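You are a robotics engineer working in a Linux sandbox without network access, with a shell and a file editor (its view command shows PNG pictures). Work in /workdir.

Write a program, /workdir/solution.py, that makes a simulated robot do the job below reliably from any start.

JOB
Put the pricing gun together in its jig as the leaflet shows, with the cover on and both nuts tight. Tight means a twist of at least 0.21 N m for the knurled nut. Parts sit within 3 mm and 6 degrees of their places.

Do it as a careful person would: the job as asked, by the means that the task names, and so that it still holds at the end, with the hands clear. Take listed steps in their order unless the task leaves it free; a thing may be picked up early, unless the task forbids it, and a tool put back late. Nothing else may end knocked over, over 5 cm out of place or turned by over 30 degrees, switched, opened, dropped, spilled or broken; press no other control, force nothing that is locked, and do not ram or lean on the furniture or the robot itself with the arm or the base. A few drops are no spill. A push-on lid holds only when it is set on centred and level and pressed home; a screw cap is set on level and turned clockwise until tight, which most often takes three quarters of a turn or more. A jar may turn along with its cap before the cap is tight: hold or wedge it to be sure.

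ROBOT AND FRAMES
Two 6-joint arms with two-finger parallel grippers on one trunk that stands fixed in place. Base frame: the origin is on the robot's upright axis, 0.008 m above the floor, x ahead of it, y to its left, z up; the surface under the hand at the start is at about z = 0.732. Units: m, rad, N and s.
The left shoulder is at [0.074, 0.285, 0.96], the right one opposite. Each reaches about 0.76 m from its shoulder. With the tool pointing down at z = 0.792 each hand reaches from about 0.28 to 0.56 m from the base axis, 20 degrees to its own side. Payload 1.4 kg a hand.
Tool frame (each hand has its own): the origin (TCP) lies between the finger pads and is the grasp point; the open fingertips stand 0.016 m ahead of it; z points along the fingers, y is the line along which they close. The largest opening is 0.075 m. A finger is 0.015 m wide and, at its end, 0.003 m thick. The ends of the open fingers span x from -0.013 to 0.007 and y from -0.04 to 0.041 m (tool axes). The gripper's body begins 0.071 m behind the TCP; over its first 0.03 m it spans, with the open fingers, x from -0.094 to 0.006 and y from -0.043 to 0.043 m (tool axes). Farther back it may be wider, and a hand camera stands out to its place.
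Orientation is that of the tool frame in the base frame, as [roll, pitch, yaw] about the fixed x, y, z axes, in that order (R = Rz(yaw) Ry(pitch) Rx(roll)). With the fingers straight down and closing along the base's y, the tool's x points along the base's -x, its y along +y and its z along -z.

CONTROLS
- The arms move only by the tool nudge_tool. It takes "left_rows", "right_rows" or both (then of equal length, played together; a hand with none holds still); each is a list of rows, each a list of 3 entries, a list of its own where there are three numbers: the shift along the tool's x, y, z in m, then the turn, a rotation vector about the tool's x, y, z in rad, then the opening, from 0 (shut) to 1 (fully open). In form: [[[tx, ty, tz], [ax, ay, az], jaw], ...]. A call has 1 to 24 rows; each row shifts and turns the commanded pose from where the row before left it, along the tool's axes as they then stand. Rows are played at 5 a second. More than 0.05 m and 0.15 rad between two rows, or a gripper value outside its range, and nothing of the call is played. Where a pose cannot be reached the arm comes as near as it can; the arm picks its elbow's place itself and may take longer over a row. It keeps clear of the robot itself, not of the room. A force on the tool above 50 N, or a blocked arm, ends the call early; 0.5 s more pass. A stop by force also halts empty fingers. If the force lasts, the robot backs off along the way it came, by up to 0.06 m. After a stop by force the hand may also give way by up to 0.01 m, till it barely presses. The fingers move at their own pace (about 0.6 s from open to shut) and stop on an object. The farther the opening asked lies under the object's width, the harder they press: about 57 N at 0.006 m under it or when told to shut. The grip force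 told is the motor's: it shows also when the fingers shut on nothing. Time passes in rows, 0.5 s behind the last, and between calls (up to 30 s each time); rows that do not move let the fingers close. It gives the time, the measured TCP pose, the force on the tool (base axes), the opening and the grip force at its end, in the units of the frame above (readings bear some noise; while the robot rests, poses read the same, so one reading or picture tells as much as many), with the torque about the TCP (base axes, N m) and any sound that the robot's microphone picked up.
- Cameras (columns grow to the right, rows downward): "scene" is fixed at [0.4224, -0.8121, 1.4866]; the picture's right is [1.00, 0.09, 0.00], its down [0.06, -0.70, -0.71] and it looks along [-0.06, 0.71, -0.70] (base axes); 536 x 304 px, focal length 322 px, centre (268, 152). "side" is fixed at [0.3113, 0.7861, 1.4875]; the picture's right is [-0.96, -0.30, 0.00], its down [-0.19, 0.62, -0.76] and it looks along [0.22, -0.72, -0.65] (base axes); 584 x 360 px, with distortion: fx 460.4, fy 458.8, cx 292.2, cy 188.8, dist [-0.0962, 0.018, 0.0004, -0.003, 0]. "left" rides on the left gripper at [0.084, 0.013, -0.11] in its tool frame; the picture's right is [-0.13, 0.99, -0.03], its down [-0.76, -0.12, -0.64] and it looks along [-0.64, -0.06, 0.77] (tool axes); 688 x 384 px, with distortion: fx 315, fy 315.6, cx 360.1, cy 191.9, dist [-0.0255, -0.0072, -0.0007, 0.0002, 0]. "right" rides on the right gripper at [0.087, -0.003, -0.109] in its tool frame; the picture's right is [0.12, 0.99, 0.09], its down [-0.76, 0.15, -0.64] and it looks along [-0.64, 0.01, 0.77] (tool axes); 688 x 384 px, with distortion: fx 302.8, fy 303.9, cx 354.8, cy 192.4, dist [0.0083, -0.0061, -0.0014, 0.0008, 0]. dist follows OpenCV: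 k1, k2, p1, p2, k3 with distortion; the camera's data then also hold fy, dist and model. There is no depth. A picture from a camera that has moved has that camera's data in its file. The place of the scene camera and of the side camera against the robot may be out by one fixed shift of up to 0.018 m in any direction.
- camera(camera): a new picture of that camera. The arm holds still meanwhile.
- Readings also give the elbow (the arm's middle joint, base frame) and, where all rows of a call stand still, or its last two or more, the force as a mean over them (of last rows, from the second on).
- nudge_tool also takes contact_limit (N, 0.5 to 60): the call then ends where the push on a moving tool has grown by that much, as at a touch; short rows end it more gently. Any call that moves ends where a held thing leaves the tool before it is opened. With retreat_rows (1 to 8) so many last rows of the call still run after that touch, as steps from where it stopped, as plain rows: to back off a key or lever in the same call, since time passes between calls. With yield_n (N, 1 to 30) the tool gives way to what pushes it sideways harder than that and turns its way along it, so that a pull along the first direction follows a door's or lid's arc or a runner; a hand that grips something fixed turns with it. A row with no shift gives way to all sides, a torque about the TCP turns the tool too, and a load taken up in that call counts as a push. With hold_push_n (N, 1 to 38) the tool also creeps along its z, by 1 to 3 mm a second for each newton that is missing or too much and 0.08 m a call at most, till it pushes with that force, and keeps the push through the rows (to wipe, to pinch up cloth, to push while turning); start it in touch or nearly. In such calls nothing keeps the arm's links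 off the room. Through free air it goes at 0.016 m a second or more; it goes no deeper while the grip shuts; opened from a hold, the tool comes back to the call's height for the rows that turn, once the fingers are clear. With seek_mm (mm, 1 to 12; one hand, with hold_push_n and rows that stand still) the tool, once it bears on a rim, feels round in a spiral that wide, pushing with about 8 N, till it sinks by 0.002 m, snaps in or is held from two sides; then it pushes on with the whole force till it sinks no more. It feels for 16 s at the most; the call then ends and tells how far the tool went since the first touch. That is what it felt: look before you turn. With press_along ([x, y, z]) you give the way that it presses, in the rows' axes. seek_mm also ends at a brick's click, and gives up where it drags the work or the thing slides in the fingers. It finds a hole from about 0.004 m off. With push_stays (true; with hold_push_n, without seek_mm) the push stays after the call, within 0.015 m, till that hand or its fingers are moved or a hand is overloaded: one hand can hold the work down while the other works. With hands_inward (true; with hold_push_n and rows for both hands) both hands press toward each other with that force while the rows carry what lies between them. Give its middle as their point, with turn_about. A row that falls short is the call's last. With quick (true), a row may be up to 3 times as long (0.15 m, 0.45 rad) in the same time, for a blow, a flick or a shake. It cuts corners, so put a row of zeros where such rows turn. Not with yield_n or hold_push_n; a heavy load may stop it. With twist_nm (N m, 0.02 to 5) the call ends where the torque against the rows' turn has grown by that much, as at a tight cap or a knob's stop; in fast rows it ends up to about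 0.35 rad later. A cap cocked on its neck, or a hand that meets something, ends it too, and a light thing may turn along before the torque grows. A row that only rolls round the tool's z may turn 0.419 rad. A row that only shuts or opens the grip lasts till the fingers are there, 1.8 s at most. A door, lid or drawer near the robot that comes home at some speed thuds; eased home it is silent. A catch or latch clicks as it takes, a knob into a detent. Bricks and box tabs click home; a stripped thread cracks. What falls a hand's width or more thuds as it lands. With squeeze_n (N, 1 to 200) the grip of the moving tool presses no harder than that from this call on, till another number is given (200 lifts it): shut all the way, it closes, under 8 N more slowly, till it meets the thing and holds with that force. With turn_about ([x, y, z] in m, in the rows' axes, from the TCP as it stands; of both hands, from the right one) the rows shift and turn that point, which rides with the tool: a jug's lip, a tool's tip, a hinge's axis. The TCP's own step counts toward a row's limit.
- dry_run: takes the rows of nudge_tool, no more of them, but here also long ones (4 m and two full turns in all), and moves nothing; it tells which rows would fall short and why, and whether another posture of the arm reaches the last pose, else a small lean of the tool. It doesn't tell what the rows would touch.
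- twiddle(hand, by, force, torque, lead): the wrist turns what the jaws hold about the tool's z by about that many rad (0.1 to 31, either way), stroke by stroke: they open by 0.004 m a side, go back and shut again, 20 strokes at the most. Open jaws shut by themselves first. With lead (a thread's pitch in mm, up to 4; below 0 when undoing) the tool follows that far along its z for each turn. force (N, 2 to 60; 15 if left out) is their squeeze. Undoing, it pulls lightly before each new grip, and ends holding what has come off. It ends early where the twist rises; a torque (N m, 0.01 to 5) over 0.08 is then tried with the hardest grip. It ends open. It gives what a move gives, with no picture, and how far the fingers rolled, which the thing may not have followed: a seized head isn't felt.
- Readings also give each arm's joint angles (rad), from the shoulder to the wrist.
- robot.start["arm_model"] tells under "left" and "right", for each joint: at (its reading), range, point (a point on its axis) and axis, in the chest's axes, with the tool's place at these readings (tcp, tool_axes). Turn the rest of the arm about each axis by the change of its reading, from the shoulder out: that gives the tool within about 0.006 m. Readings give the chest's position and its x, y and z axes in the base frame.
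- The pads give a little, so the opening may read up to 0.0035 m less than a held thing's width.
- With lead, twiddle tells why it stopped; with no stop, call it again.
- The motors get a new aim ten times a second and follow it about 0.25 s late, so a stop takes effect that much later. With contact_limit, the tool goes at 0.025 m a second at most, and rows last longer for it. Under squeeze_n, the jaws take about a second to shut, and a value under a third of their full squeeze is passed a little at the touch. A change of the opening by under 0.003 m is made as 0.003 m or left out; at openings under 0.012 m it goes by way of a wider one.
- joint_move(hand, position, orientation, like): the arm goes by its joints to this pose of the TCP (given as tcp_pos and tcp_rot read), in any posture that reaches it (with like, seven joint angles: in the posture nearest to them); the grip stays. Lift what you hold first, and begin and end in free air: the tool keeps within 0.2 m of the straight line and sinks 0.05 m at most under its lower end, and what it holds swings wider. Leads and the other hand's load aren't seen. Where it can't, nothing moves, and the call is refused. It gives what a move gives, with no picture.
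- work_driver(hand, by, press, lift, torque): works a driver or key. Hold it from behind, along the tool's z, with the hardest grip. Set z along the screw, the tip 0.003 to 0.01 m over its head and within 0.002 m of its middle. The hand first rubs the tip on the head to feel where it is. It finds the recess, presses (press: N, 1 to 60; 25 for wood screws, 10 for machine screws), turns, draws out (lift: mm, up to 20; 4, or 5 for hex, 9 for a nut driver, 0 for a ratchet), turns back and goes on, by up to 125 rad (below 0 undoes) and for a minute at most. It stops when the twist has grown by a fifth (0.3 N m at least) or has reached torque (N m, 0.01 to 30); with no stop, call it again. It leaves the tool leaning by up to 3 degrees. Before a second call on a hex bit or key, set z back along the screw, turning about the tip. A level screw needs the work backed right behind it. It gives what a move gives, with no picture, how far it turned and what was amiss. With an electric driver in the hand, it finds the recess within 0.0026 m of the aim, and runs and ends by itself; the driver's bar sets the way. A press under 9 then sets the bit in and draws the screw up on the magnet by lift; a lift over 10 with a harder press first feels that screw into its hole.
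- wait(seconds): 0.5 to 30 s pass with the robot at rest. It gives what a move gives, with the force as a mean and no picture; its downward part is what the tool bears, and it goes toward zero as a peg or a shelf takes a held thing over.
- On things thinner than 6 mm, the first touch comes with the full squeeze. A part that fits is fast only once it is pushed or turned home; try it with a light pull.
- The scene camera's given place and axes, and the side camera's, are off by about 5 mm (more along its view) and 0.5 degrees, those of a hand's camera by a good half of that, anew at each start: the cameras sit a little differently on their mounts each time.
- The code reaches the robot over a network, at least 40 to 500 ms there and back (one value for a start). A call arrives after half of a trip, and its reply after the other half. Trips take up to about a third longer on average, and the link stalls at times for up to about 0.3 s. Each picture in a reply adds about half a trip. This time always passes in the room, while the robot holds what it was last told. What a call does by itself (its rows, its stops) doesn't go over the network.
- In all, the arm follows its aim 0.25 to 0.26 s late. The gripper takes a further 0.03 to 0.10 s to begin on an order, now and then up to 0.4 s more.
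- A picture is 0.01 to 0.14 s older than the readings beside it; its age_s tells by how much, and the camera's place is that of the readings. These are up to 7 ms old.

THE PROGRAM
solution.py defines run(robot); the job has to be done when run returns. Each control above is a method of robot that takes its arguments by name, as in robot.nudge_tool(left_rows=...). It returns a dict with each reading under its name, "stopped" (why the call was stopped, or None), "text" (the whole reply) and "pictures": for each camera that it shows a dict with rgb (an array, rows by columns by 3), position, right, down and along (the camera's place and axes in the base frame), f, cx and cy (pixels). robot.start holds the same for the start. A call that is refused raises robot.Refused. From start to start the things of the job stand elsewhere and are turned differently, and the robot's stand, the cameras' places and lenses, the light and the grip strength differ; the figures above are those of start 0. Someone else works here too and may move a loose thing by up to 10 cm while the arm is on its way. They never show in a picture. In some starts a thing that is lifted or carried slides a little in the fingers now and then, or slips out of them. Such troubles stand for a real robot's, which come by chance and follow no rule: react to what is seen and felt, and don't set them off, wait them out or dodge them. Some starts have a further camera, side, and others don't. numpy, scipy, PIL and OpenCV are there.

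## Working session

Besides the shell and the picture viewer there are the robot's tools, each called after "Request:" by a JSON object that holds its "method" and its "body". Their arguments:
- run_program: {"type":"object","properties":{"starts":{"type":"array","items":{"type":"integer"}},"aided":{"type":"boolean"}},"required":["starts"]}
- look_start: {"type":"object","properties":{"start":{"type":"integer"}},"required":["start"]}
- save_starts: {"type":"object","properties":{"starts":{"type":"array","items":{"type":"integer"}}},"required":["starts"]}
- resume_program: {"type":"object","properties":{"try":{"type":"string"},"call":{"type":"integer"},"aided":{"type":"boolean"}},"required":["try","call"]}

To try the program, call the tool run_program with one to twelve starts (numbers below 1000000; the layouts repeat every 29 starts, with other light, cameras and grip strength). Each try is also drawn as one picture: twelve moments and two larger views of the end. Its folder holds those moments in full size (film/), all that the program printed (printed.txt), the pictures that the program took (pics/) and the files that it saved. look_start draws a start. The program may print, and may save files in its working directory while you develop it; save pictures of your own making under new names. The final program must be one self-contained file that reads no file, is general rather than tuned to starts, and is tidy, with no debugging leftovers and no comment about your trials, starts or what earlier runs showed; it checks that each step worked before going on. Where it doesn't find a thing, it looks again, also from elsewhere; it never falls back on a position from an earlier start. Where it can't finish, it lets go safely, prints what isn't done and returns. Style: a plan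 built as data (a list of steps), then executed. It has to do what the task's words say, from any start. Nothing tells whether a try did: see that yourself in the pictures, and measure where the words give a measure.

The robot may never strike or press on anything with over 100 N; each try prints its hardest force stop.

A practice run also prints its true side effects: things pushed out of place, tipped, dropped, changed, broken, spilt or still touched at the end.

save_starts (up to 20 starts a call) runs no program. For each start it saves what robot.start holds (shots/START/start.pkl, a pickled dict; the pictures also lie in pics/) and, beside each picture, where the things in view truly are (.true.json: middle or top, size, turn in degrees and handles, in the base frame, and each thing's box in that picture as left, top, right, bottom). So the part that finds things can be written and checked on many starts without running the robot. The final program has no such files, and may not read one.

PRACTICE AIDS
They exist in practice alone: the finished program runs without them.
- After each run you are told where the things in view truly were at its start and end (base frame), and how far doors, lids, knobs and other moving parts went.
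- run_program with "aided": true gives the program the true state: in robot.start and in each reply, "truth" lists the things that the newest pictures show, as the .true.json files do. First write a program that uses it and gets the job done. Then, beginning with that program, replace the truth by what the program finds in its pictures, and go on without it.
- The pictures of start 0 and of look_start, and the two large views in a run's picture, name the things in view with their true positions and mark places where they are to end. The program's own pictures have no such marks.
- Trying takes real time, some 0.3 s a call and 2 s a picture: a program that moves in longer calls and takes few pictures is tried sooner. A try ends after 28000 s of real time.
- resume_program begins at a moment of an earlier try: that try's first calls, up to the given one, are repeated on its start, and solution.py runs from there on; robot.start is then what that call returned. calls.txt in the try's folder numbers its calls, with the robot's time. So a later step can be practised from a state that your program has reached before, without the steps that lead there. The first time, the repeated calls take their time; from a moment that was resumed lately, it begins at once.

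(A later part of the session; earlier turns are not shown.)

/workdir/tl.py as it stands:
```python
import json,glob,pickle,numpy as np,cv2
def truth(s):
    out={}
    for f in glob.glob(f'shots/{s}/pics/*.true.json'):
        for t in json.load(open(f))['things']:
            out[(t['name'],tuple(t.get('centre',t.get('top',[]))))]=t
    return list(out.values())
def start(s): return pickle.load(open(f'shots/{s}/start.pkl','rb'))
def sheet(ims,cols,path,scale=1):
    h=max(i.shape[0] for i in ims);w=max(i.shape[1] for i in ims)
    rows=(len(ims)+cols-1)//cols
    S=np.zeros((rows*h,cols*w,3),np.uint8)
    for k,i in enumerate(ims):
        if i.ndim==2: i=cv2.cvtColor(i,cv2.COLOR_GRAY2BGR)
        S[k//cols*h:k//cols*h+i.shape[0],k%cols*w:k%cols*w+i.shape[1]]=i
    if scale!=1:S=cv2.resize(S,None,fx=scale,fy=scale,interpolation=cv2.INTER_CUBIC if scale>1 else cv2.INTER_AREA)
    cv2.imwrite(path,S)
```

```bash
cd /workdir && mkdir -p exp && cat > exp/base.py <<'E'
import numpy as np, cv2, pickle, time
from scipy.spatial.transform import Rotation as Rot
def rpy(r): return Rot.from_euler('xyz', r).as_matrix()
def rv(v): return Rot.from_rotvec(v).as_matrix()
def logR(R): return Rot.from_matrix(R).as_rotvec()
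DOWN=np.diag([-1.,1,-1])
def down(yaw=0,pitch=0): return rv([0,0,yaw])@rv([0,-pitch,0])@DOWN
class B:
    def __init__(s,robot):
        s.r=robot; s.last=robot.start; s.log=[('start',{},robot.start)]
        s.p={h:np.array(s.last[h+'_tcp_pos']) for h in('left','right')}
        s.R={h:rpy(s.last[h+'_tcp_rot']) for h in('left','right')}
        s.j={'left':1.,'right':1.}
    def call(s,name,**k):
        t=time.time()
        o=getattr(s.r,name)(**k)
        s.log.append((name,k,o,{h:(s.p[h].copy(),s.R[h].copy()) for h in s.p}))
        if 'left_tcp_pos' in o: s.last=o
        print(len(s.log)-1,name,'%.1fs'%(time.time()-t),'pics',list(o.get('pictures',{})),o.get('stopped'))
        return o
    def rows(s,h,p,R,jaw=None,step=0.04,hold=0):
        p=np.array(p,float); jaw=s.j[h] if jaw is None else jaw
        w=logR(s.R[h].T@R); d=p-s.p[h]
        n=max(1,int(np.ceil(max(np.linalg.norm(d)/step,np.linalg.norm(w)/0.14))))
        rows=[];Rc=s.R[h]
        for i in range(n):
            rows.append([(Rc.T@d/n).tolist(),(w/n).tolist(),jaw]);Rc=Rc@rv(w/n)
        rows+=[[[0,0,0],[0,0,0],jaw]]*hold
        s.p[h]=p;s.R[h]=R;s.j[h]=jaw
        return rows
    def move(s,h,p,R=None,jaw=None,step=0.04,hold=0,**k):
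        rows=s.rows(h,p,s.R[h] if R is None else R,jaw,step,hold)
        for i in range(0,len(rows),24):
            o=s.call('nudge_tool',**{h+'_rows':rows[i:i+24]},**k)
        s.show(h)
        return o
    def show(s,h):
        o=s.last
        print('   ',h,'cmd',s.p[h].round(4),'err mm',((np.array(o[h+'_tcp_pos'])-s.p[h])*1e3).round(1),'rot deg',np.degrees(logR(rpy(o[h+'_tcp_rot'])@s.R[h].T)).round(1),'F',o[h+'_contact_force'],'T',o[h+'_torque'],'open',o[h+'_opening'],o[h+'_finger_force'],'t',o['time'])
    def cam(s,c): return s.call('camera',camera=c)
    def save(s): pickle.dump(s.log,open('log.pkl','wb'))
E
cat exp/base.py > solution.py; cat >> solution.py <<'E'
def run(robot):
    b=B(robot)
    try:
        print([x for x in dir(robot) if not x.startswith('_')])
        o=b.move('left',[0.42,0.25,0.98],down(0,0.8)); print(o['text']); print(o.keys())
        o=b.cam('left'); print(o['text']); print(o.keys())
        b.move('left',[0.55,0.25,0.98],down(0,0.7)); b.cam('left')
        b.move('left',[0.58,0.18,0.95],down(0,0.7)); b.cam('left')
        b.move('left',[0.58,0.30,0.95],down(0,0.7)); b.cam('left')
        b.move('left',[0.35,0.3,0.95],down(0,0)); b.cam('left')
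        for p,y,pi in [([0.45,-0.1,0.95],0.4,0),([0.48,-0.06,0.87],0.4,0),([0.5,-0.05,0.82],0.0,0),([0.49,-0.02,0.82],1.57,0),([0.48,-0.08,0.82],-1.2,0),([0.5,-0.18,0.82],0,0),([0.4,-0.3,0.82],0,0),([0.52,-0.35,0.82],0,0)]:
            b.move('right',p,down(y,pi)); b.cam('right')
        o=b.call('dry_run',right_rows=[[[-0.05,0,0],[0,0,0],1]]*6); print(o['text'],o.keys())
        b.move('right',b.p['right'],jaw=0.3); b.cam('right')
        b.move('right',b.p['right'],jaw=0.); b.cam('right')
    finally: b.save()
E
```

```text
(no output)
```

Request:
{"method": "run_program", "body": {"starts": [0], "aided": true}}

```text
start 0: the program ran to its end; ended at 28 s after 31 calls; force stops 0; side effects: none; picture: runs/004_start0/film.png
truly, at the start (base frame, m): price label roll middle [0.363, -0.187, 0.751], turned -55.0 degrees; guide roller middle [0.34, -0.393, 0.751], turned 67.0 degrees; feed wheel middle [0.381, -0.32, 0.751], turned -53.0 degrees; ink roller middle [0.553, -0.267, 0.751], turned -139.0 degrees; print head middle [0.6, 0.05, 0.748], turned 65.0 degrees; trigger lever middle [0.454, 0.132, 0.751], turned 66.0 degrees; pricing gun cover middle [0.287, 0.044, 0.75], turned -103.0 degrees; knurled nut middle [0.427, -0.279, 0.747], turned 95.0 degrees; knurled nut middle [0.571, -0.447, 0.739], turned 139.0 degrees; pricing gun parts board middle [0.422, -0.079, 0.741], turned -92.0 degrees; pricing gun shell middle [0.483, -0.083, 0.76], turned -92.0 degrees
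truly, at the end (base frame, m): price label roll middle [0.363, -0.187, 0.751], turned -55.0 degrees; guide roller middle [0.34, -0.393, 0.751], turned 67.0 degrees; feed wheel middle [0.381, -0.32, 0.751], turned -53.0 degrees; ink roller middle [0.553, -0.267, 0.751], turned -139.0 degrees; print head middle [0.6, 0.05, 0.748], turned 65.0 degrees; trigger lever middle [0.454, 0.132, 0.751], turned 66.0 degrees; pricing gun cover middle [0.287, 0.044, 0.75], turned -103.0 degrees; knurled nut middle [0.427, -0.279, 0.747], turned 95.0 degrees; knurled nut middle [0.571, -0.447, 0.739], turned 139.0 degrees; pricing gun parts board middle [0.422, -0.079, 0.741], turned -92.0 degrees; pricing gun shell middle [0.483, -0.083, 0.76], turned -92.0 degrees; yellow t-shirt middle [0.72, -0.433, 0.769], its own corners (two of the hem, then the upper outer ends) [[0.636, -0.42, 0.734], [0.728, -0.406, 0.734], [0.732, -0.535, 0.733], [0.665, -0.356, 0.733]], the middle of its top edge [0.805, -0.506, 0.739], 17% lying open; pen pot middle [0.752, -0.237, 0.781], turned -53.0 degrees
dge_tool 1.2s pics [] None
    right cmd [ 0.45 -0.1   0.95] err mm [-15.5 -16.2   3. ] rot deg [ 0.4 -0.8 -2.7] F [0.5, -0.4, -0.7] T [0.08, -0.01, 0.06] open 0.0751 0.0 t 10.8
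12 camera 0.6s pics ['right'] None
13 nudge_tool 0.7s pics [] None
    right cmd [ 0.48 -0.06  0.87] err mm [-14.  -19.7   1.6] rot deg [ 0.3 -0.3 -2.4] F [-7.5, -3.1, -1.6] T [0.05, -0.06, 0.01] open 0.0751 0.1 t 12.3
14 camera 0.5s pics ['right'] None
15 nudge_tool 0.7s pics [] None
    right cmd [ 0.5  -0.05  0.82] err mm [-13.7 -19.1   5.7] rot deg [ 0.5 -0.4 -2.2] F [-3.7, -1.8, 0.2] T [-0.06, -0.02, 0.08] open 0.0751 0.1 t 13.7
16 camera 0.6s pics ['right'] None
17 nudge_tool 0.7s pics [] None
    right cmd [ 0.49 -0.02  0.82] err mm [ -4.8 -42.9  -0.2] rot deg [  1.   -0.4 -73.9] F [3.8, 2.1, -3.5] T [-0.04, -0.05, -0.04] open 0.0751 0.1 t 15.2
18 camera 0.6s pics ['right'] None
19 nudge_tool 1.9s pics [] None
    right cmd [ 0.48 -0.08  0.82] err mm [-40.    8.9  -0.5] rot deg [  0.1   0.1 -22.8] F [2.6, 1.8, 1.0] T [0.02, 0.1, 0.01] open 0.0751 0.1 t 18.9
20 camera 0.8s pics ['right'] None
21 nudge_tool 1.7s pics [] None
    right cmd [ 0.5  -0.18  0.82] err mm [-80.8  11.3  -0.1] rot deg [  0.1   0.1 -22.7] F [-0.8, -0.6, 1.1] T [-0.04, 0.03, 0.03] open 0.0751 0.1 t 21.5
22 camera 0.6s pics ['right'] None
23 nudge_tool 1.0s pics [] None
    right cmd [ 0.4  -0.3   0.82] err mm [-1.161e+02  5.880e+01 -1.000e-01] rot deg [  0.   -0.  -22.8] F [3.8, 1.4, -0.4] T [-0.02, 0.1, -0.06] open 0.0751 0.0 t 23.2
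24 camera 0.6s pics ['right'] None
25 nudge_tool 0.9s pics [] None
    right cmd [ 0.52 -0.35  0.82] err mm [-145.4   14.7    0.8] rot deg [ -0.2  -0.6 -22.7] F [-5.9, 1.3, 0.9] T [-0.08, -0.04, -0.02] open 0.0751 0.1 t 24.9
26 camera 0.7s pics ['right'] None
27 dry_run 0.2s pics [] None
right hand would fall short: row 4, 5, 6 (row 4: joint 4 at its end (1 is at the shoulder); short by 0.026 m and 0.0 rad; no clear posture reaches the last pose from here) dict_keys(['stopped', 'text', 'right hand would fall short', 'truth', 'pictures'])
28 nudge_tool 0.8s pics [] None
    right cmd [ 0.52 -0.35  0.82] err mm [-146.    13.6    1.3] rot deg [ -0.1  -0.4 -22.9] F [-2.6, 0.4, 0.6] T [-0.05, -0.03, -0.02] open 0.0227 0.1 t 26.5
29 camera 0.6s pics ['right'] None
30 nudge_tool 0.9s pics [] None
    right cmd [ 0.52 -0.35  0.82] err mm [-145.8   14.1    1.3] rot deg [  0.   -0.4 -22.9] F [0.4, 0.2, -0.6] T [-0.02, 0.01, 0.0] open 0.0 43.8 t 27.8
31 camera 0.6s pics ['right'] None
```

```bash
cd /workdir && ls runs/004_start0 runs/004_start0/pics | head -60; head -c 5000 runs/004_start0/printed.txt; head -c 600 runs/004_start0/calls.txt; python3 -c "
import pickle
L=pickle.load(open('runs/004_start0/log.pkl','rb'))
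print(L[17][2]['text'])
print(L[11][2]['text'])
"
```

```text
runs/004_start0:
calls.txt
film
film.png
log.pkl
pics
printed.txt
solution.py

runs/004_start0/pics:
000_left.json
000_left.png
000_right.json
000_right.png
000_scene.json
000_scene.png
000_side.json
000_side.png
002_left.json
002_left.png
004_left.json
004_left.png
007_left.json
007_left.png
009_left.json
009_left.png
011_left.json
011_left.png
014_right.json
014_right.png
016_right.json
016_right.png
018_right.json
018_right.png
020_right.json
020_right.png
023_right.json
023_right.png
025_right.json
025_right.png
027_right.json
027_right.png
030_right.json
030_right.png
033_right.json
033_right.png
035_right.json
035_right.png
['Refused', 'start']
1 nudge_tool 1.2s pics [] None
    left cmd [0.42 0.25 0.98] err mm [-0.3  4.7 -0.7] rot deg [0.1 0.5 0.4] F [1.6, -1.2, 2.2] T [0.02, 0.11, 0.12] open 0.0751 0.0 t 2.0
time: 2.0
left_tcp_pos: [0.4197, 0.2547, 0.9793]
left_tcp_rot: [3.138, 0.792, -3.138]
left_contact_force: [1.6, -1.2, 2.2]
left_torque: [0.02, 0.11, 0.12]
left_opening: 0.0751
left_finger_force: 0.0
left_joint angles: [0.168, -0.171, 0.0, 2.143, 0.386, 1.696, 0.12]
left_elbow: [0.0351, 0.3042, 1.2201]
right_tcp_pos: [0.2879, -0.2703, 0.9903]
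right_tcp_rot: [3.136, 0.002, 3.14]
right_contact_force: [0.2, 0.0, -0.6]
right_torque: [0.03, 0.01, 0.01]
right_opening: 0.0751
right_finger_force: 0.1
right_joint angles: [0.105, 0.002, 0.0, 1.782, 1.354, 1.566, 0.106]
right_elbow: [0.0809, -0.2979, 1.224]
left joints allow a turn about the tool's z of: [2.269, -1.92]
chest position: [-0.0, -0.0, 0.96]
chest axes: [[1.0, 0.0, 0.0], [0.0, 1.0, 0.0], [0.0, 0.0, 1.0]]
dict_keys(['stopped', 'text', 'time', 'left_tcp_pos', 'left_tcp_rot', 'left_contact_force', 'left_torque', 'left_opening', 'left_finger_force', 'left_joint angles', 'left_elbow', 'right_tcp_pos', 'right_tcp_rot', 'right_contact_force', 'right_torque', 'right_opening', 'right_finger_force', 'right_joint angles', 'right_elbow', "left joints allow a turn about the tool's z of", 'chest position', 'chest axes', 'truth', 'pictures'])
2 camera 0.6s pics ['left'] None
taken
dict_keys(['stopped', 'text', 'taken', 'truth', 'pictures'])
3 nudge_tool 0.8s pics [] None
    left cmd [0.55 0.25 0.98] err mm [-1.9  0.5 -0.4] rot deg [ 0.2 -0.2  0.3] F [-8.7, 0.2, -2.4] T [-0.03, -0.08, 0.06] open 0.0751 0.1 t 3.7
4 camera 0.5s pics ['left'] None
5 nudge_tool 0.7s pics [] None
    left cmd [0.58 0.18 0.95] err mm [ 0.   1.1 -0.8] rot deg [ 0.1 -0.1 -0.1] F [-6.7, 2.3, -1.5] T [-0.06, 0.02, -0.05] open 0.0751 0.2 t 5.1
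6 camera 0.5s pics ['left'] None
7 nudge_tool 0.8s pics [] None
    left cmd [0.58 0.3  0.95] err mm [-0.6 -0.5 -3.3] rot deg [0.2 0.4 0.3] F [6.6, -0.8, 1.6] T [-0.02, 0.08, 0.07] open 0.0751 0.2 t 6.6
8 camera 0.5s pics ['left'] None
9 nudge_tool 1.2s pics [] None
    left cmd [0.35 0.3  0.95] err mm [ 2.1  1.3 -2.7] rot deg [ 0.4 -0.  -0.2] F [4.5, -0.5, 0.8] T [0.01, -0.03, 0.06] open 0.0751 0.0 t 8.6
10 camera 0.6s pics ['left'] None
11 nudge_tool 1.2s pics [] None
    right cmd [ 0.45 -0.1   0.95] err mm [-15.5 -16.2   3. ] rot deg [ 0.4 -0.8 -2.7] F [0.5, -0.4, -0.7] T [0.08, -0.01, 0.06] open 0.0751 0.0 t 10.8
12 camera 0.6s pics ['right'] None
13 nudge_tool 0.7s pics [] None
    right cmd [ 0.48 -0.06  0.87] err mm [-14.  -19.7   1.6] rot deg [ 0.3 -0.3 -2.4] F [-7.5, -3.1, -1.6] T [0.05, -0.06, 0.01] open 0.0751 0.1 t 12.3
14 camera 0.5s pics ['right'] None
15 nudge_tool 0.7s pics [] None
    right cmd [ 0.5  -0.05  0.82] err mm [-13.7 -19.1   5.7] rot deg [ 0.5 -0.4 -2.2] F [-3.7, -1.8, 0.2] T [-0.06, -0.02, 0.08] open 0.0751 0.1 t 13.7
16 camera 0.6s pics ['right'] None
17 nudge_tool 0.7s pics [] None
    right cmd [ 0.49 -0.02  0.82] err mm [ -4.8 -42.9  -0.2] rot deg [  1.   -0.4 -73.9] F [3.8, 2.1, -3.5] T [-0.04, -0.05, -0.04] open 0.0751 0.1 t 15.2
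18 camera 0.6s pics ['right'] None
19 nudge_tool 1.9s pics [] None
    right cmd [ 0.48 -0.08  0.82] err mm [-40.    8.9  -0.5] rot deg [  0.1   0.1 -22.8] F [2.6, 1.8, 1.0] T [0.02, 0.1, 0.01] open 0.0751 0.1 t 18.9
20 camera 0.8s pics ['right'] None
21 nudge_tool 1.7s pics [] None
    right cmd [ 0.5  -0.18  0.82] err mm [-80.8  11.3  -0.1] rot deg [  0.1   0.1 -22.7] F [-0.8, -0.6, 1.1] T [-0.04, 0.03, 0.03] open 0.0751 0.1 t 21.5
22 camera 0.6s pics ['right'] None
23 nudge_tool 1.0s pics [] None
    right cmd [ 0.4  -0.3   0.82] err mm [-1.161e+02  5.880e+01 -1.000e-01] rot deg [  0.   -0.  -22.8] F [3.8, 1.4, -0.4] T [-0.02, 0.1, -0.06] open 0.0751 0.0 t 23.2
24 camera 0.6s pics ['right'] None
25 nudge_tool 0.9s pics [] None
    right cmd [ 0.52 -0.35  0.82] err mm [-145.4   14.7    0.8] rot deg [ -0.2  -0.6 -22.7] F [-5.9, 1.3, 0.9] T [-0.08, -0.04, -0.02] open 0.0751 0.1 t 24.9
26 camera 0.7s pics ['right'] None
27 dry_run 0.2s pics [] None
right hand would fall short: row 4, 5, 6 (row 4: joint 4 at its end (1 is at the shoulder); short by 0.026 m and 0.0 rad; no clear posture reaches the last pose from here) dict_keys(['stopped', 'text', 'right hand would fall short', 'truth', 'pictures'])
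28 nudge_tool 0.8s pics [] None
    right cmd [ 0.52 -0.35  0.82] err mm [-146.    13.6    1.3] rot deg [ -0.1  -0.4 -22.9] F [-2.6, 0.4, 0.6] T [-0.05, -0.03, -0.02] open 0.0227 0.1 t 26.5
29 camera 0.6s pics ['right'] None
30 nudge_tool 0.9s pics [] None
    right cmd [ 0.52 -0.35  0.82] err mm [-145.8   14.1    1.3] rot deg [  0.   -0.4 -22.9] F [0.4, 0.2, -0.6] T [-0.02, 0.01, 0.0] open 0.0 43.8 t 27.8
31 camera 0.6s pics ['right'] None
1 2.0 s nudge_tool
2 2.1 s camera
3 3.7 s nudge_tool
4 3.8 s camera
5 5.1 s nudge_tool
6 5.3 s camera
7 6.6 s nudge_tool
8 6.7 s camera
9 8.6 s nudge_tool
10 8.9 s camera
11 10.8 s nudge_tool
12 10.9 s camera
13 12.3 s nudge_tool
14 12.4 s camera
15 13.7 s nudge_tool
16 13.9 s camera
17 15.2 s nudge_tool
18 15.4 s camera
19 18.9 s nudge_tool
20 19.0 s camera
21 21.5 s nudge_tool
22 21.7 s camera
23 23.2 s nudge_tool
24 23.3 s camera
25 24.9 s nudge_tool
26 25.0 s camera
27 25.2 s dry_run
28 26.5 s nudge_tool
29 26.6 s camera
30 27.8 s nudge_tool
31 28.0 s camera
time: 15.2
left_tcp_pos: [0.3522, 0.3014, 0.9471]
left_tcp_rot: [3.136, 0.0, 3.14]
left_contact_force: [2.4, -0.4, 0.6]
left_torque: [0.01, 0.01, -0.03]
left_opening: 0.0751
left_finger_force: 0.1
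left_joint angles: [-0.002, 0.251, 0.0, 1.672, 1.218, 1.576, -0.003]
left_elbow: [0.1459, 0.3, 1.2159]
right_tcp_pos: [0.4852, -0.0629, 0.8198]
right_tcp_rot: [3.137, 0.016, -2.861]
right_contact_force: [3.8, 2.1, -3.5]
right_torque: [-0.04, -0.05, -0.04]
right_opening: 0.0751
right_finger_force: 0.1
right_joint angles: [0.489, 1.33, 0.0, 0.33, 1.464, 1.569, 0.209]
right_elbow: [0.3038, -0.1701, 1.023]
right hand out of reach, approached as far as the arm can: row 3 (row 3: the arm can't take that pose from this posture; short by 0.003 m and 0.07 rad)
right joints allow a turn about the tool's z of: [1.92, -2.269]
chest position: [-0.0, -0.0, 0.96]
chest axes: [[1.0, 0.0, 0.0], [0.0, 1.0, 0.0], [0.0, 0.0, 1.0]]
time: 10.8
left_tcp_pos: [0.3522, 0.3017, 0.9471]
left_tcp_rot: [3.136, 0.0, 3.141]
left_contact_force: [1.8, 0.9, -0.3]
left_torque: [0.01, -0.01, 0.04]
left_opening: 0.0751
left_finger_force: 0.0
left_joint angles: [-0.002, 0.251, 0.0, 1.672, 1.218, 1.576, -0.003]
left_elbow: [0.1459, 0.3, 1.2159]
right_tcp_pos: [0.4345, -0.1162, 0.953]
right_tcp_rot: [3.14, 0.016, -2.789]
right_contact_force: [0.5, -0.4, -0.7]
right_torque: [0.08, -0.01, 0.06]
right_opening: 0.0751
right_finger_force: 0.0
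right_joint angles: [0.447, 0.803, 0.0, 0.806, 1.517, 1.571, 0.094]
right_elbow: [0.2491, -0.2088, 1.143]
right hand out of reach, approached as far as the arm can: row 6 (row 6: joint 4 at its end (1 is at the shoulder); short by 0.025 m and 0.035 rad)
right joints allow a turn about the tool's z of: [1.92, -2.094]
chest position: [-0.0, -0.0, 0.96]
chest axes: [[1.0, 0.0, 0.0], [0.0, 1.0, 0.0], [0.0, 0.0, 1.0]]
```

View /workdir/runs/004_start0/film.png

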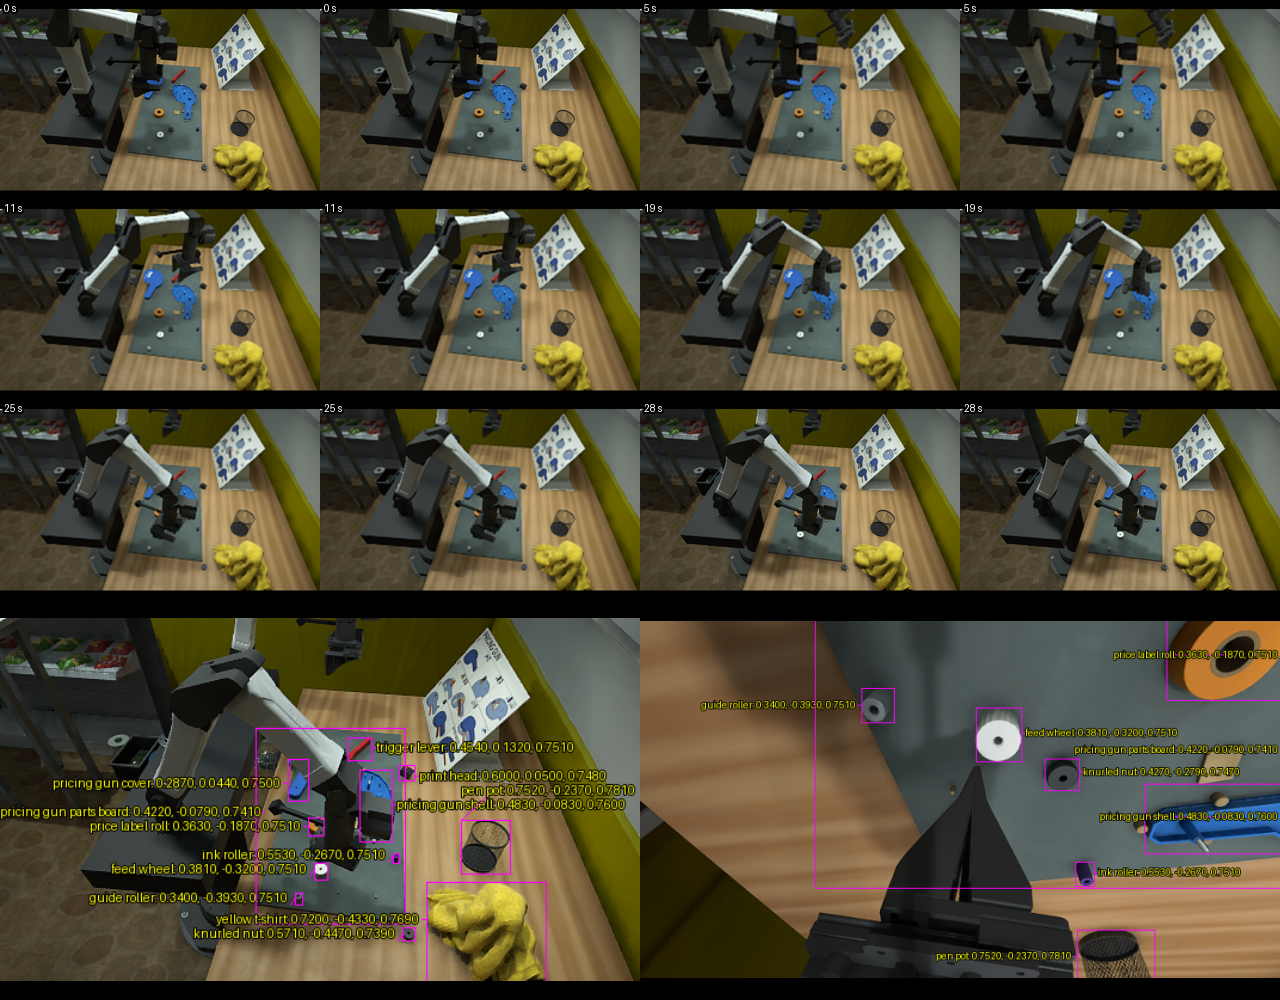

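```bash
cd /workdir && python3 -c "
from tl import *
d='runs/004_start0/pics/'
sheet([cv2.imread(d+f'{n:03d}_left.png')[::-1,::-1] for n in (2,4,7,9)],2,'v/a.png',1.4)
sheet([cv2.imread(d+f'{n:03d}_right.png') for n in (14,16,18,20,23,25)],2,'v/b.png',1.4)
"
```

```text
(no output)
```

View /workdir/v/a.png

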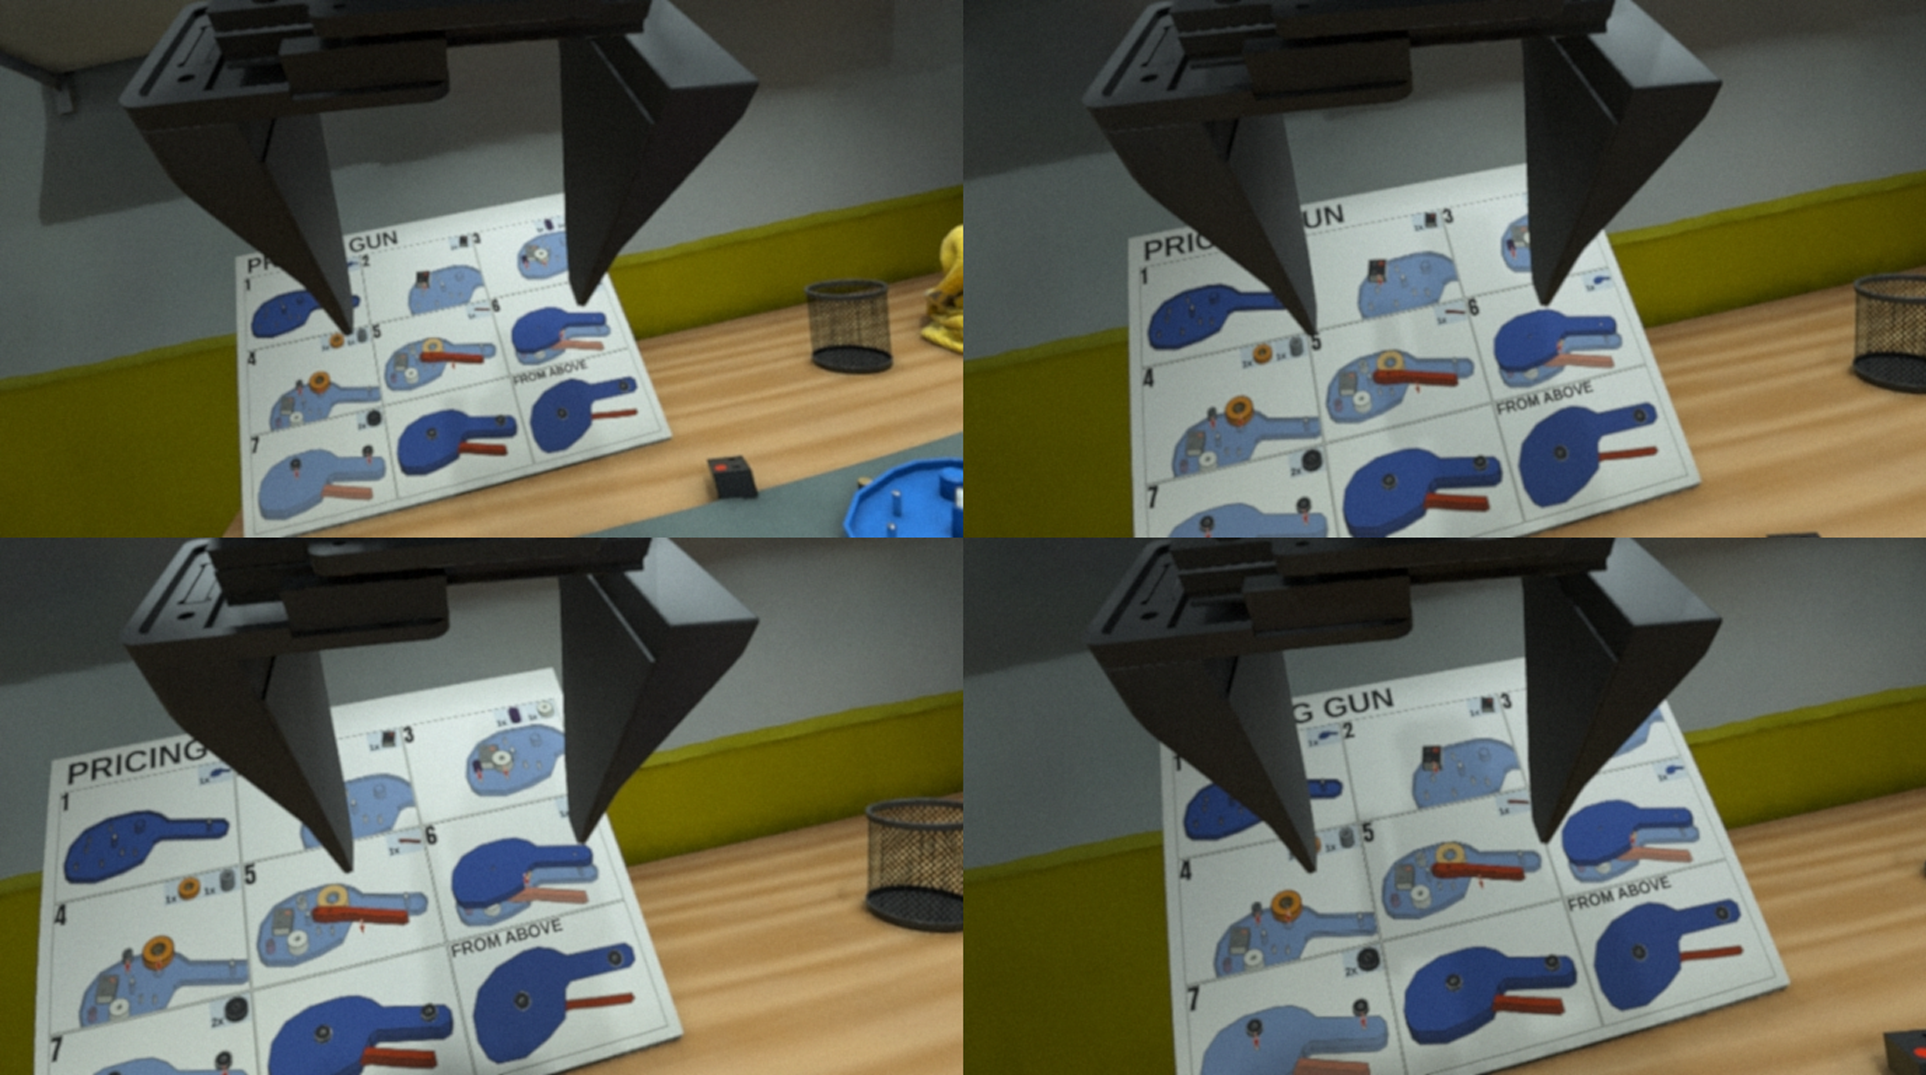

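View /workdir/v/b.png

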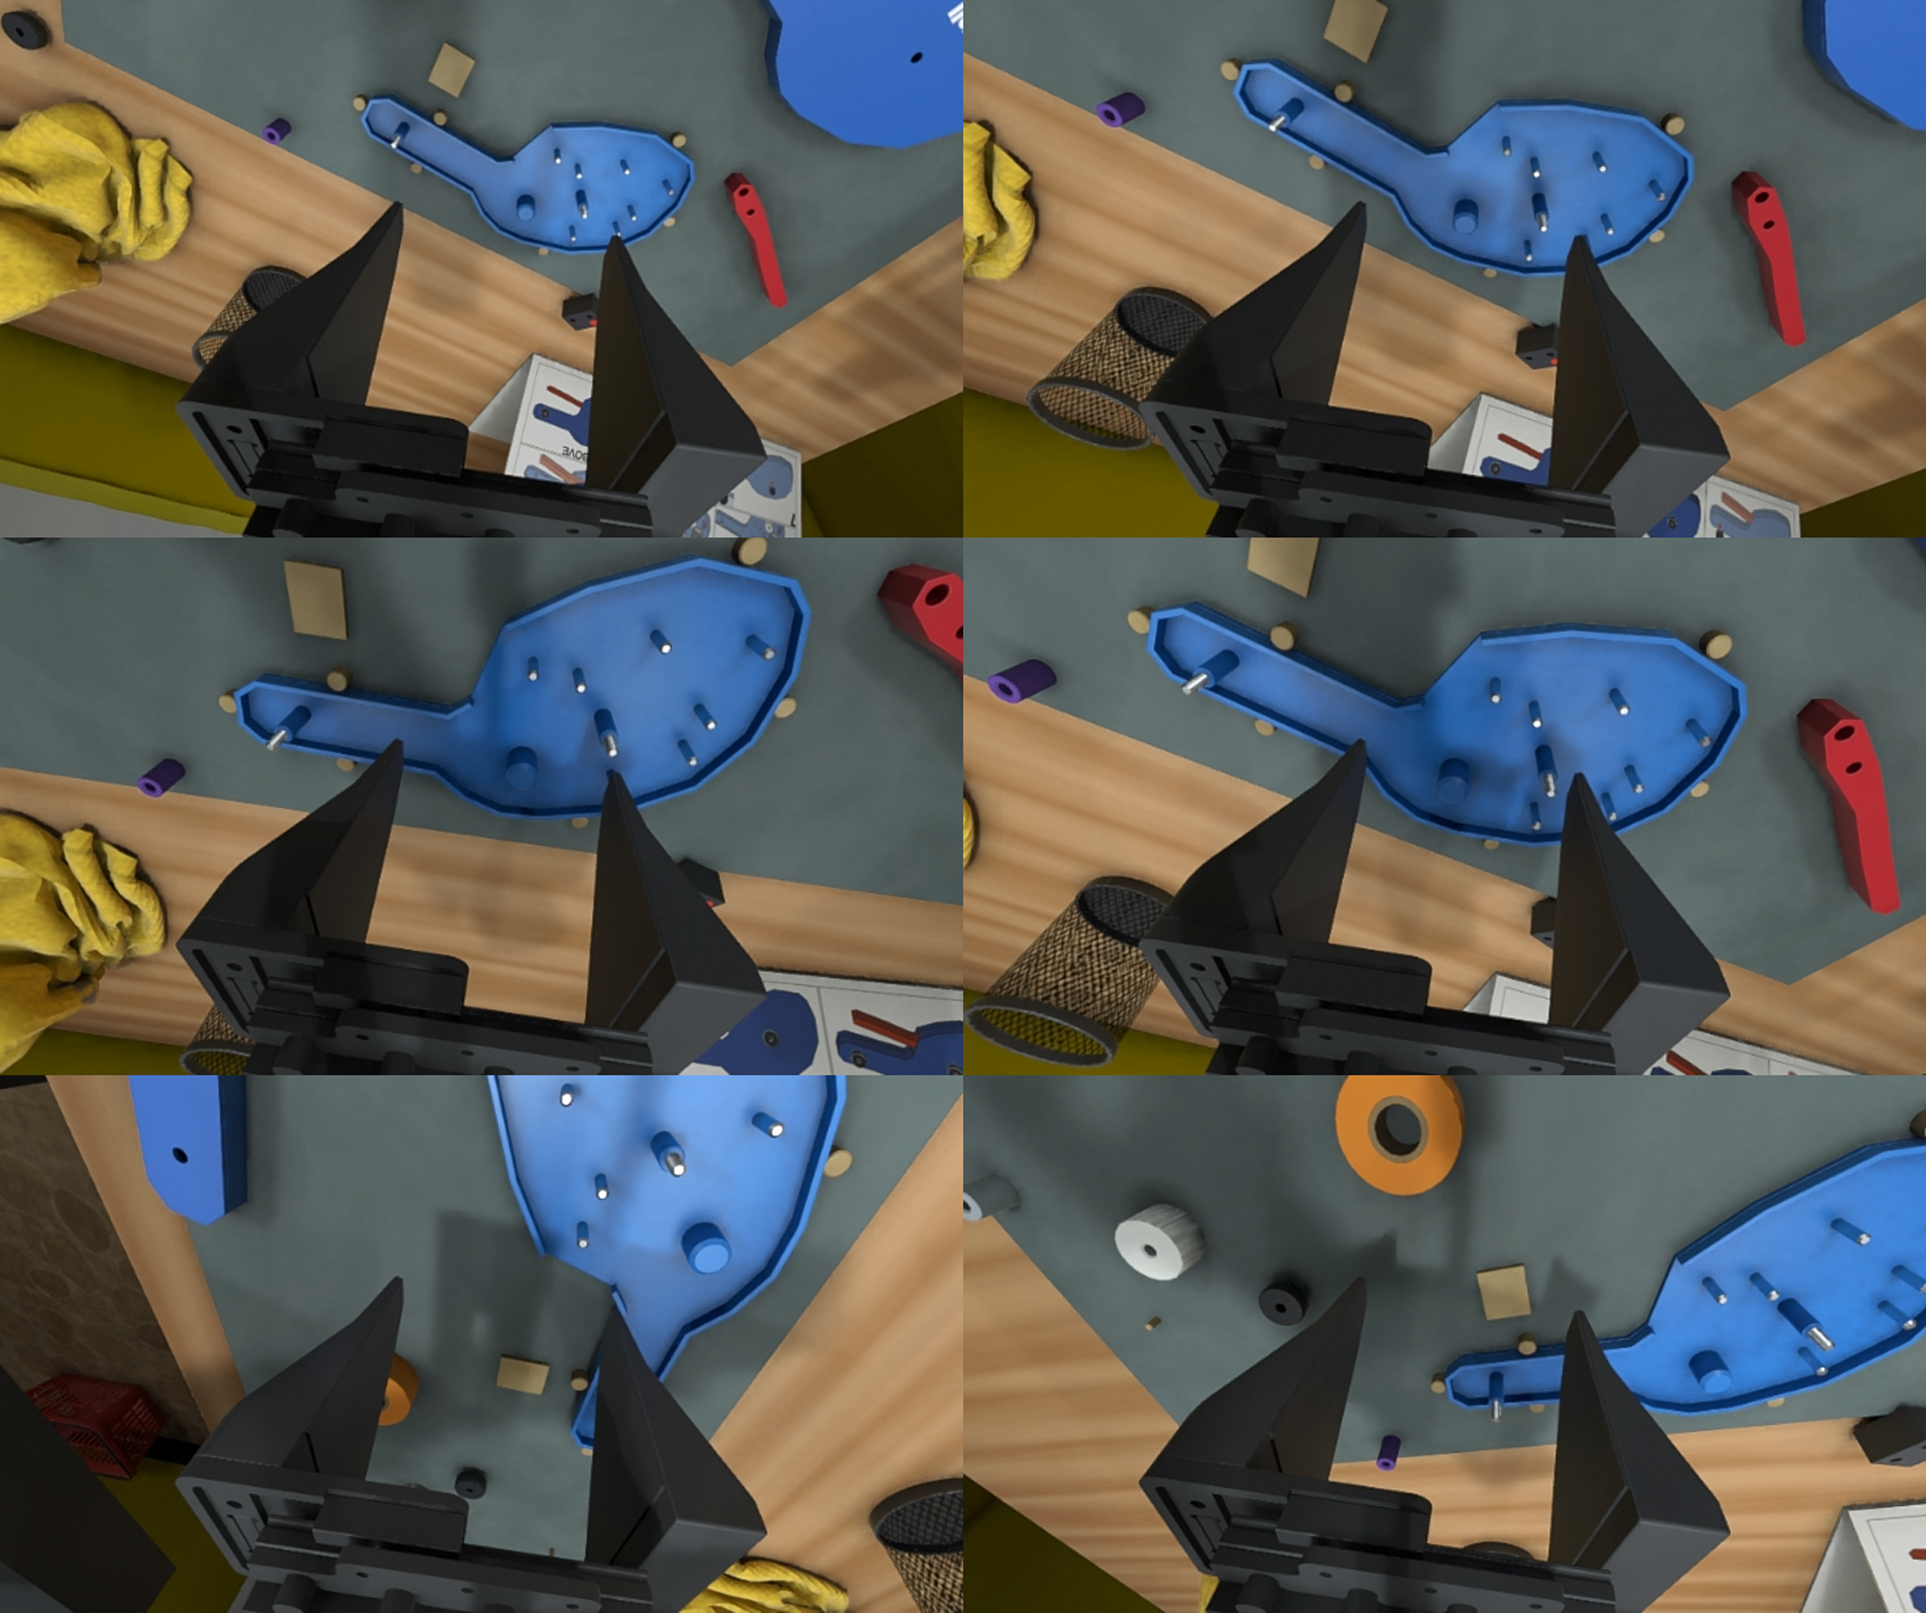

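```bash
cd /workdir && cat > exp/kin0.py <<'E'
import sys; sys.path.insert(0,'.')
from tl import *
from scipy.spatial.transform import Rotation as Rot
np.set_printoptions(precision=5,suppress=True,linewidth=150)
for s in (0,5):
  st=start(s)
  for h in('left','right'):
    m=st['arm_model'][h]
    q=np.array([0,0,0,np.pi/2,0,np.pi/2,0])
    T=np.eye(4)
    print(s,h,st['chest position'],st['chest axes'])
    for i in range(7):
        a=np.array(m['axis'][i]);p=np.array(m['point'][i])
        if i==2: continue
        a/=np.linalg.norm(a)
        print(i,T[:3,:3]@a,T[:3,:3]@p+T[:3,3])
        R=Rot.from_rotvec(a*(q[i]-m['at'][i])).as_matrix()
        E=np.eye(4);E[:3,:3]=R;E[:3,3]=p-R@p
        T=T@E
    print(T[:3,:3]@m['tcp']+T[:3,3],(T[:3,:3]@np.array(m['tool_axes']).T).ravel())
for s in range(0,32):
  st=start(s)
  o=''
  for h in('left','right'):
    R=Rot.from_euler('xyz',st[h+'_tcp_rot']).as_matrix();c=st['pictures'][h]
    o+=str((R.T@(c['position']-st[h+'_tcp_pos'])).round(3))+str((R.T@c['along']).round(2))+' %.0f %s '%(c['f'],c['rgb'].shape[:2])
  print(s,o,st['pictures']['scene']['position'].round(2),st['pictures']['scene']['f'],st['pictures']['scene']['rgb'].shape[:2],'side' in st['pictures'])
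E
python3 exp/kin0.py
```

```text
0 left [-0.0, -0.0, 0.96] [[1.0, 0.0, 0.0], [0.0, 1.0, 0.0], [0.0, 0.0, 1.0]]
0 [ 0.  0. -1.] [ 0.06    0.3    -0.0409]
1 [0.00005 1.      0.     ] [ 0.08003  0.3     -0.     ]
3 [ 0.00005  1.      -0.     ] [0.08002 0.30002 0.26397]
4 [ 0.00005  1.      -0.     ] [0.32505 0.29993 0.324  ]
5 [-0.00012  0.       1.     ] [0.39907 0.29999 0.36342]
6 [-1.      -0.00001 -0.00012] [0.43435 0.29994 0.32395]
[0.56535 0.30001 0.27994] [ 0.00012 -0.00009  1.00003  0.0001   1.       0.00001 -1.00003  0.00009  0.00012]
0 right [-0.0, -0.0, 0.96] [[1.0, 0.0, 0.0], [0.0, 1.0, 0.0], [0.0, 0.0, 1.0]]
0 [0. 0. 1.] [ 0.06   -0.3    -0.0409]
1 [-0.00001  1.       0.     ] [ 0.08001 -0.30001  0.     ]
3 [-0.00001  1.      -0.     ] [ 0.08003 -0.29998  0.264  ]
4 [-0.00001  1.      -0.     ] [ 0.32498 -0.29995  0.32401]
5 [ 0.00001  0.      -1.     ] [ 0.39899 -0.30004  0.36352]
6 [ 1.       0.00001 -0.00003] [ 0.43428 -0.29997  0.32402]
[ 0.56529 -0.29995  0.28003] [-0.00002 -0.00001  1.00002  0.00001  1.00002  0.00001 -1.       0.00002 -0.00003]
5 left [0.0, -0.0, 0.9601] [[1.0, 0.0, 0.0], [0.0, 1.0, 0.0], [0.0, 0.0, 1.0]]
0 [ 0.  0. -1.] [ 0.06    0.3    -0.0409]
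1 [0. 1. 0.] [0.07998 0.30002 0.     ]
3 [ 0.  1. -0.] [0.08006 0.29997 0.26399]
4 [0. 1. 0.] [0.32496 0.29995 0.32402]
5 [ 0.00011 -0.00002  1.     ] [0.39905 0.29998 0.36359]
6 [-1.       0.00006  0.00011] [0.43426 0.29999 0.32407]
[0.56526 0.29998 0.28004] [-0.00012  0.00006  1.00004 -0.00006  1.00003 -0.00006 -1.00001 -0.00012 -0.00011]
5 right [0.0, -0.0, 0.9601] [[1.0, 0.0, 0.0], [0.0, 1.0, 0.0], [0.0, 0.0, 1.0]]
0 [0. 0. 1.] [ 0.06   -0.3    -0.0409]
1 [-0.00013  1.       0.     ] [ 0.07995 -0.29997  0.     ]
3 [-0.00013  1.      -0.     ] [ 0.08    -0.29997  0.26397]
4 [-0.00013  1.      -0.     ] [ 0.32501 -0.29992  0.32396]
5 [-0.00014 -0.      -1.     ] [ 0.39895 -0.29997  0.3635 ]
6 [ 1.       0.00018 -0.00022] [ 0.43431 -0.3      0.32398]
[ 0.56532 -0.2999   0.27997] [-0.00014 -0.00018  1.       0.00001  0.99999  0.00018 -1.00001 -0.00003 -0.00022]
0 [ 0.084  0.013 -0.11 ][-0.64 -0.06  0.77] 315 (384, 688) [ 0.086 -0.004 -0.109][-0.64  0.01  0.77] 303 (384, 688)  [ 0.42 -0.81  1.49] 321.9 (304, 536) True
1 [ 0.086  0.005 -0.109][-0.65 -0.05  0.76] 260 (384, 688) [ 0.087 -0.005 -0.11 ][-0.59  0.08  0.8 ] 328 (384, 688)  [0.71 0.82 1.52] 417.6 (304, 536) True
2 [ 0.081  0.011 -0.107][-0.54 -0.12  0.83] 323 (384, 688) [ 0.078 -0.011 -0.11 ][-0.67  0.01  0.75] 308 (384, 688)  [ 0.3  -0.53  1.67] 330.0 (304, 536) True
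3 [ 0.084  0.007 -0.111][-0.57 -0.11  0.81] 296 (384, 688) [ 0.084 -0.01  -0.108][-0.67  0.07  0.74] 278 (384, 688)  [ 0.54 -0.64  1.68] 335.9 (304, 536) True
4 [ 0.08   0.008 -0.107][-0.66 -0.14  0.74] 310 (384, 688) [ 0.081 -0.006 -0.11 ][-0.65  0.03  0.76] 318 (384, 688)  [ 0.83 -0.82  1.19] 410.8 (304, 536) True
5 [ 0.084  0.006 -0.108][-0.64  0.    0.77] 295 (384, 688) [ 0.084 -0.013 -0.106][-0.59  0.06  0.81] 276 (384, 688)  [ 0.53 -0.69  1.56] 365.2 (304, 536) True
6 [ 0.085  0.01  -0.11 ][-0.62 -0.12  0.77] 303 (384, 688) [ 0.08  -0.011 -0.106][-0.61  0.09  0.79] 284 (384, 688)  [ 0.59 -0.5   1.7 ] 318.9 (304, 536) True
7 [ 0.081  0.013 -0.109][-0.64 -0.11  0.76] 340 (384, 688) [ 0.077 -0.013 -0.108][-0.6   0.01  0.8 ] 307 (384, 688)  [-0.34  0.54  1.9 ] 417.6 (304, 536) True
8 [ 0.078  0.01  -0.107][-0.65 -0.05  0.76] 326 (384, 688) [ 0.081 -0.014 -0.108][-0.63  0.06  0.77] 279 (384, 688)  [0.27 0.98 1.95] 417.6 (304, 536) True
9 [ 0.079  0.013 -0.108][-0.54 -0.09  0.84] 297 (384, 688) [ 0.081 -0.009 -0.106][-0.66  0.01  0.75] 256 (384, 688)  [ 0.62 -0.66  1.65] 417.6 (304, 536) True
10 [ 0.087  0.008 -0.11 ][-0.62 -0.01  0.79] 271 (384, 688) [ 0.081 -0.005 -0.107][-0.57  0.06  0.82] 308 (384, 688)  [ 0.51 -0.66  1.66] 347.5 (304, 536) True
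11 [ 0.088  0.003 -0.109][-0.65 -0.04  0.76] 313 (384, 688) [ 0.082 -0.007 -0.106][-0.62  0.01  0.79] 335 (384, 688)  [ 0.36 -0.6   1.71] 374.4 (304, 536) True
12 [ 0.085  0.007 -0.109][-0.64 -0.13  0.75] 321 (384, 688) [ 0.077 -0.012 -0.108][-0.56  0.05  0.83] 316 (384, 688)  [0.17 0.06 1.89] 417.6 (304, 536) True
13 [ 0.084  0.003 -0.111][-0.55 -0.12  0.82] 287 (384, 688) [ 0.077 -0.01  -0.109][-0.64  0.08  0.77] 327 (384, 688)  [0.26 0.87 1.44] 410.7 (304, 536) True
14 [ 0.077  0.007 -0.107][-0.65 -0.03  0.75] 331 (384, 688) [ 0.08  -0.01  -0.112][-0.58  0.03  0.81] 310 (384, 688)  [ 0.69 -0.77  1.38] 348.0 (304, 536) True
15 [ 0.082  0.007 -0.107][-0.62  0.01  0.78] 279 (384, 688) [ 0.087 -0.008 -0.11 ][-0.57 -0.01  0.82] 309 (384, 688)  [ 0.38 -1.1   1.7 ] 417.6 (304, 536) True
16 [ 0.086  0.013 -0.112][-0.63 -0.    0.77] 287 (384, 688) [ 0.079 -0.007 -0.107][-0.58  0.08  0.81] 292 (384, 688)  [ 0.16 -0.85  1.11] 417.6 (304, 536) True
17 [ 0.084  0.013 -0.108][-0.62 -0.05  0.78] 346 (384, 688) [ 0.085 -0.014 -0.108][-0.55  0.02  0.84] 259 (384, 688)  [ 0.33 -0.64  1.5 ] 315.1 (304, 536) True
18 [ 0.081  0.01  -0.109][-0.59 -0.01  0.81] 306 (384, 688) [ 0.083 -0.005 -0.107][-0.56  0.1   0.82] 293 (384, 688)  [-0.01  0.74  1.19] 417.6 (304, 536) True
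19 [ 0.083  0.002 -0.108][-0.59 -0.01  0.81] 295 (384, 688) [ 0.082 -0.011 -0.108][-0.55 -0.01  0.84] 270 (384, 688)  [ 0.26 -0.61  1.66] 417.6 (304, 536) True
20 [ 0.088  0.004 -0.111][-0.58 -0.09  0.81] 277 (384, 688) [ 0.085 -0.011 -0.108][-0.57  0.09  0.81] 309 (384, 688)  [ 0.72 -0.62  1.46] 405.9 (304, 536) True
21 [ 0.086  0.004 -0.107][-0.58  0.    0.81] 276 (384, 688) [ 0.089 -0.005 -0.111][-0.61  0.09  0.78] 294 (384, 688)  [ 0.63 -0.66  1.63] 408.3 (304, 536) True
22 [ 0.087  0.012 -0.112][-0.59 -0.03  0.8 ] 328 (384, 688) [ 0.08  -0.015 -0.107][-0.66  0.09  0.75] 270 (384, 688)  [ 0.64 -0.76  1.56] 410.7 (304, 536) True
23 [ 0.081  0.008 -0.106][-0.57 -0.12  0.81] 303 (384, 688) [ 0.082 -0.008 -0.11 ][-0.62  0.1   0.78] 276 (384, 688)  [0.19 0.85 1.38] 417.6 (304, 536) True
24 [ 0.084  0.011 -0.111][-0.58 -0.05  0.81] 322 (384, 688) [ 0.086 -0.012 -0.11 ][-0.64  0.03  0.77] 298 (384, 688)  [ 0.18 -0.71  1.95] 407.4 (304, 536) True
25 [ 0.085  0.01  -0.111][-0.6  -0.02  0.8 ] 291 (384, 688) [ 0.084 -0.003 -0.107][-0.59  0.13  0.8 ] 276 (384, 688)  [ 0.52 -0.71  1.57] 372.4 (304, 536) True
26 [ 0.082  0.01  -0.106][-0.56 -0.12  0.82] 274 (384, 688) [ 0.077 -0.004 -0.105][-0.66  0.12  0.74] 277 (384, 688)  [0.23 0.84 1.43] 417.6 (304, 536) True
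27 [ 0.086  0.006 -0.11 ][-0.65 -0.04  0.76] 258 (384, 688) [ 0.086 -0.005 -0.112][-0.55  0.12  0.82] 295 (384, 688)  [ 0.26 -0.69  1.52] 338.2 (304, 536) True
28 [ 0.085  0.002 -0.106][-0.59 -0.06  0.8 ] 304 (384, 688) [ 0.087 -0.014 -0.111][-0.63 -0.01  0.78] 256 (384, 688)  [-0.02  0.85  1.51] 417.6 (304, 536) True
29 [ 0.087  0.004 -0.109][-0.62  0.    0.79] 327 (384, 688) [ 0.086 -0.014 -0.109][-0.54  0.09  0.84] 318 (384, 688)  [ 0.61 -0.7   1.72] 340.7 (304, 536) True
30 [ 0.081  0.013 -0.111][-0.56 -0.04  0.83] 288 (384, 688) [ 0.08  -0.004 -0.11 ][-0.65  0.12  0.75] 320 (384, 688)  [0.22 0.9  1.48] 417.6 (304, 536) True
31 [ 0.078  0.01  -0.108][-0.65 -0.12  0.75] 277 (384, 688) [ 0.081 -0.006 -0.11 ][-0.66 -0.01  0.75] 251 (384, 688)  [ 0.36 -0.73  1.97] 417.6 (304, 536) True
```

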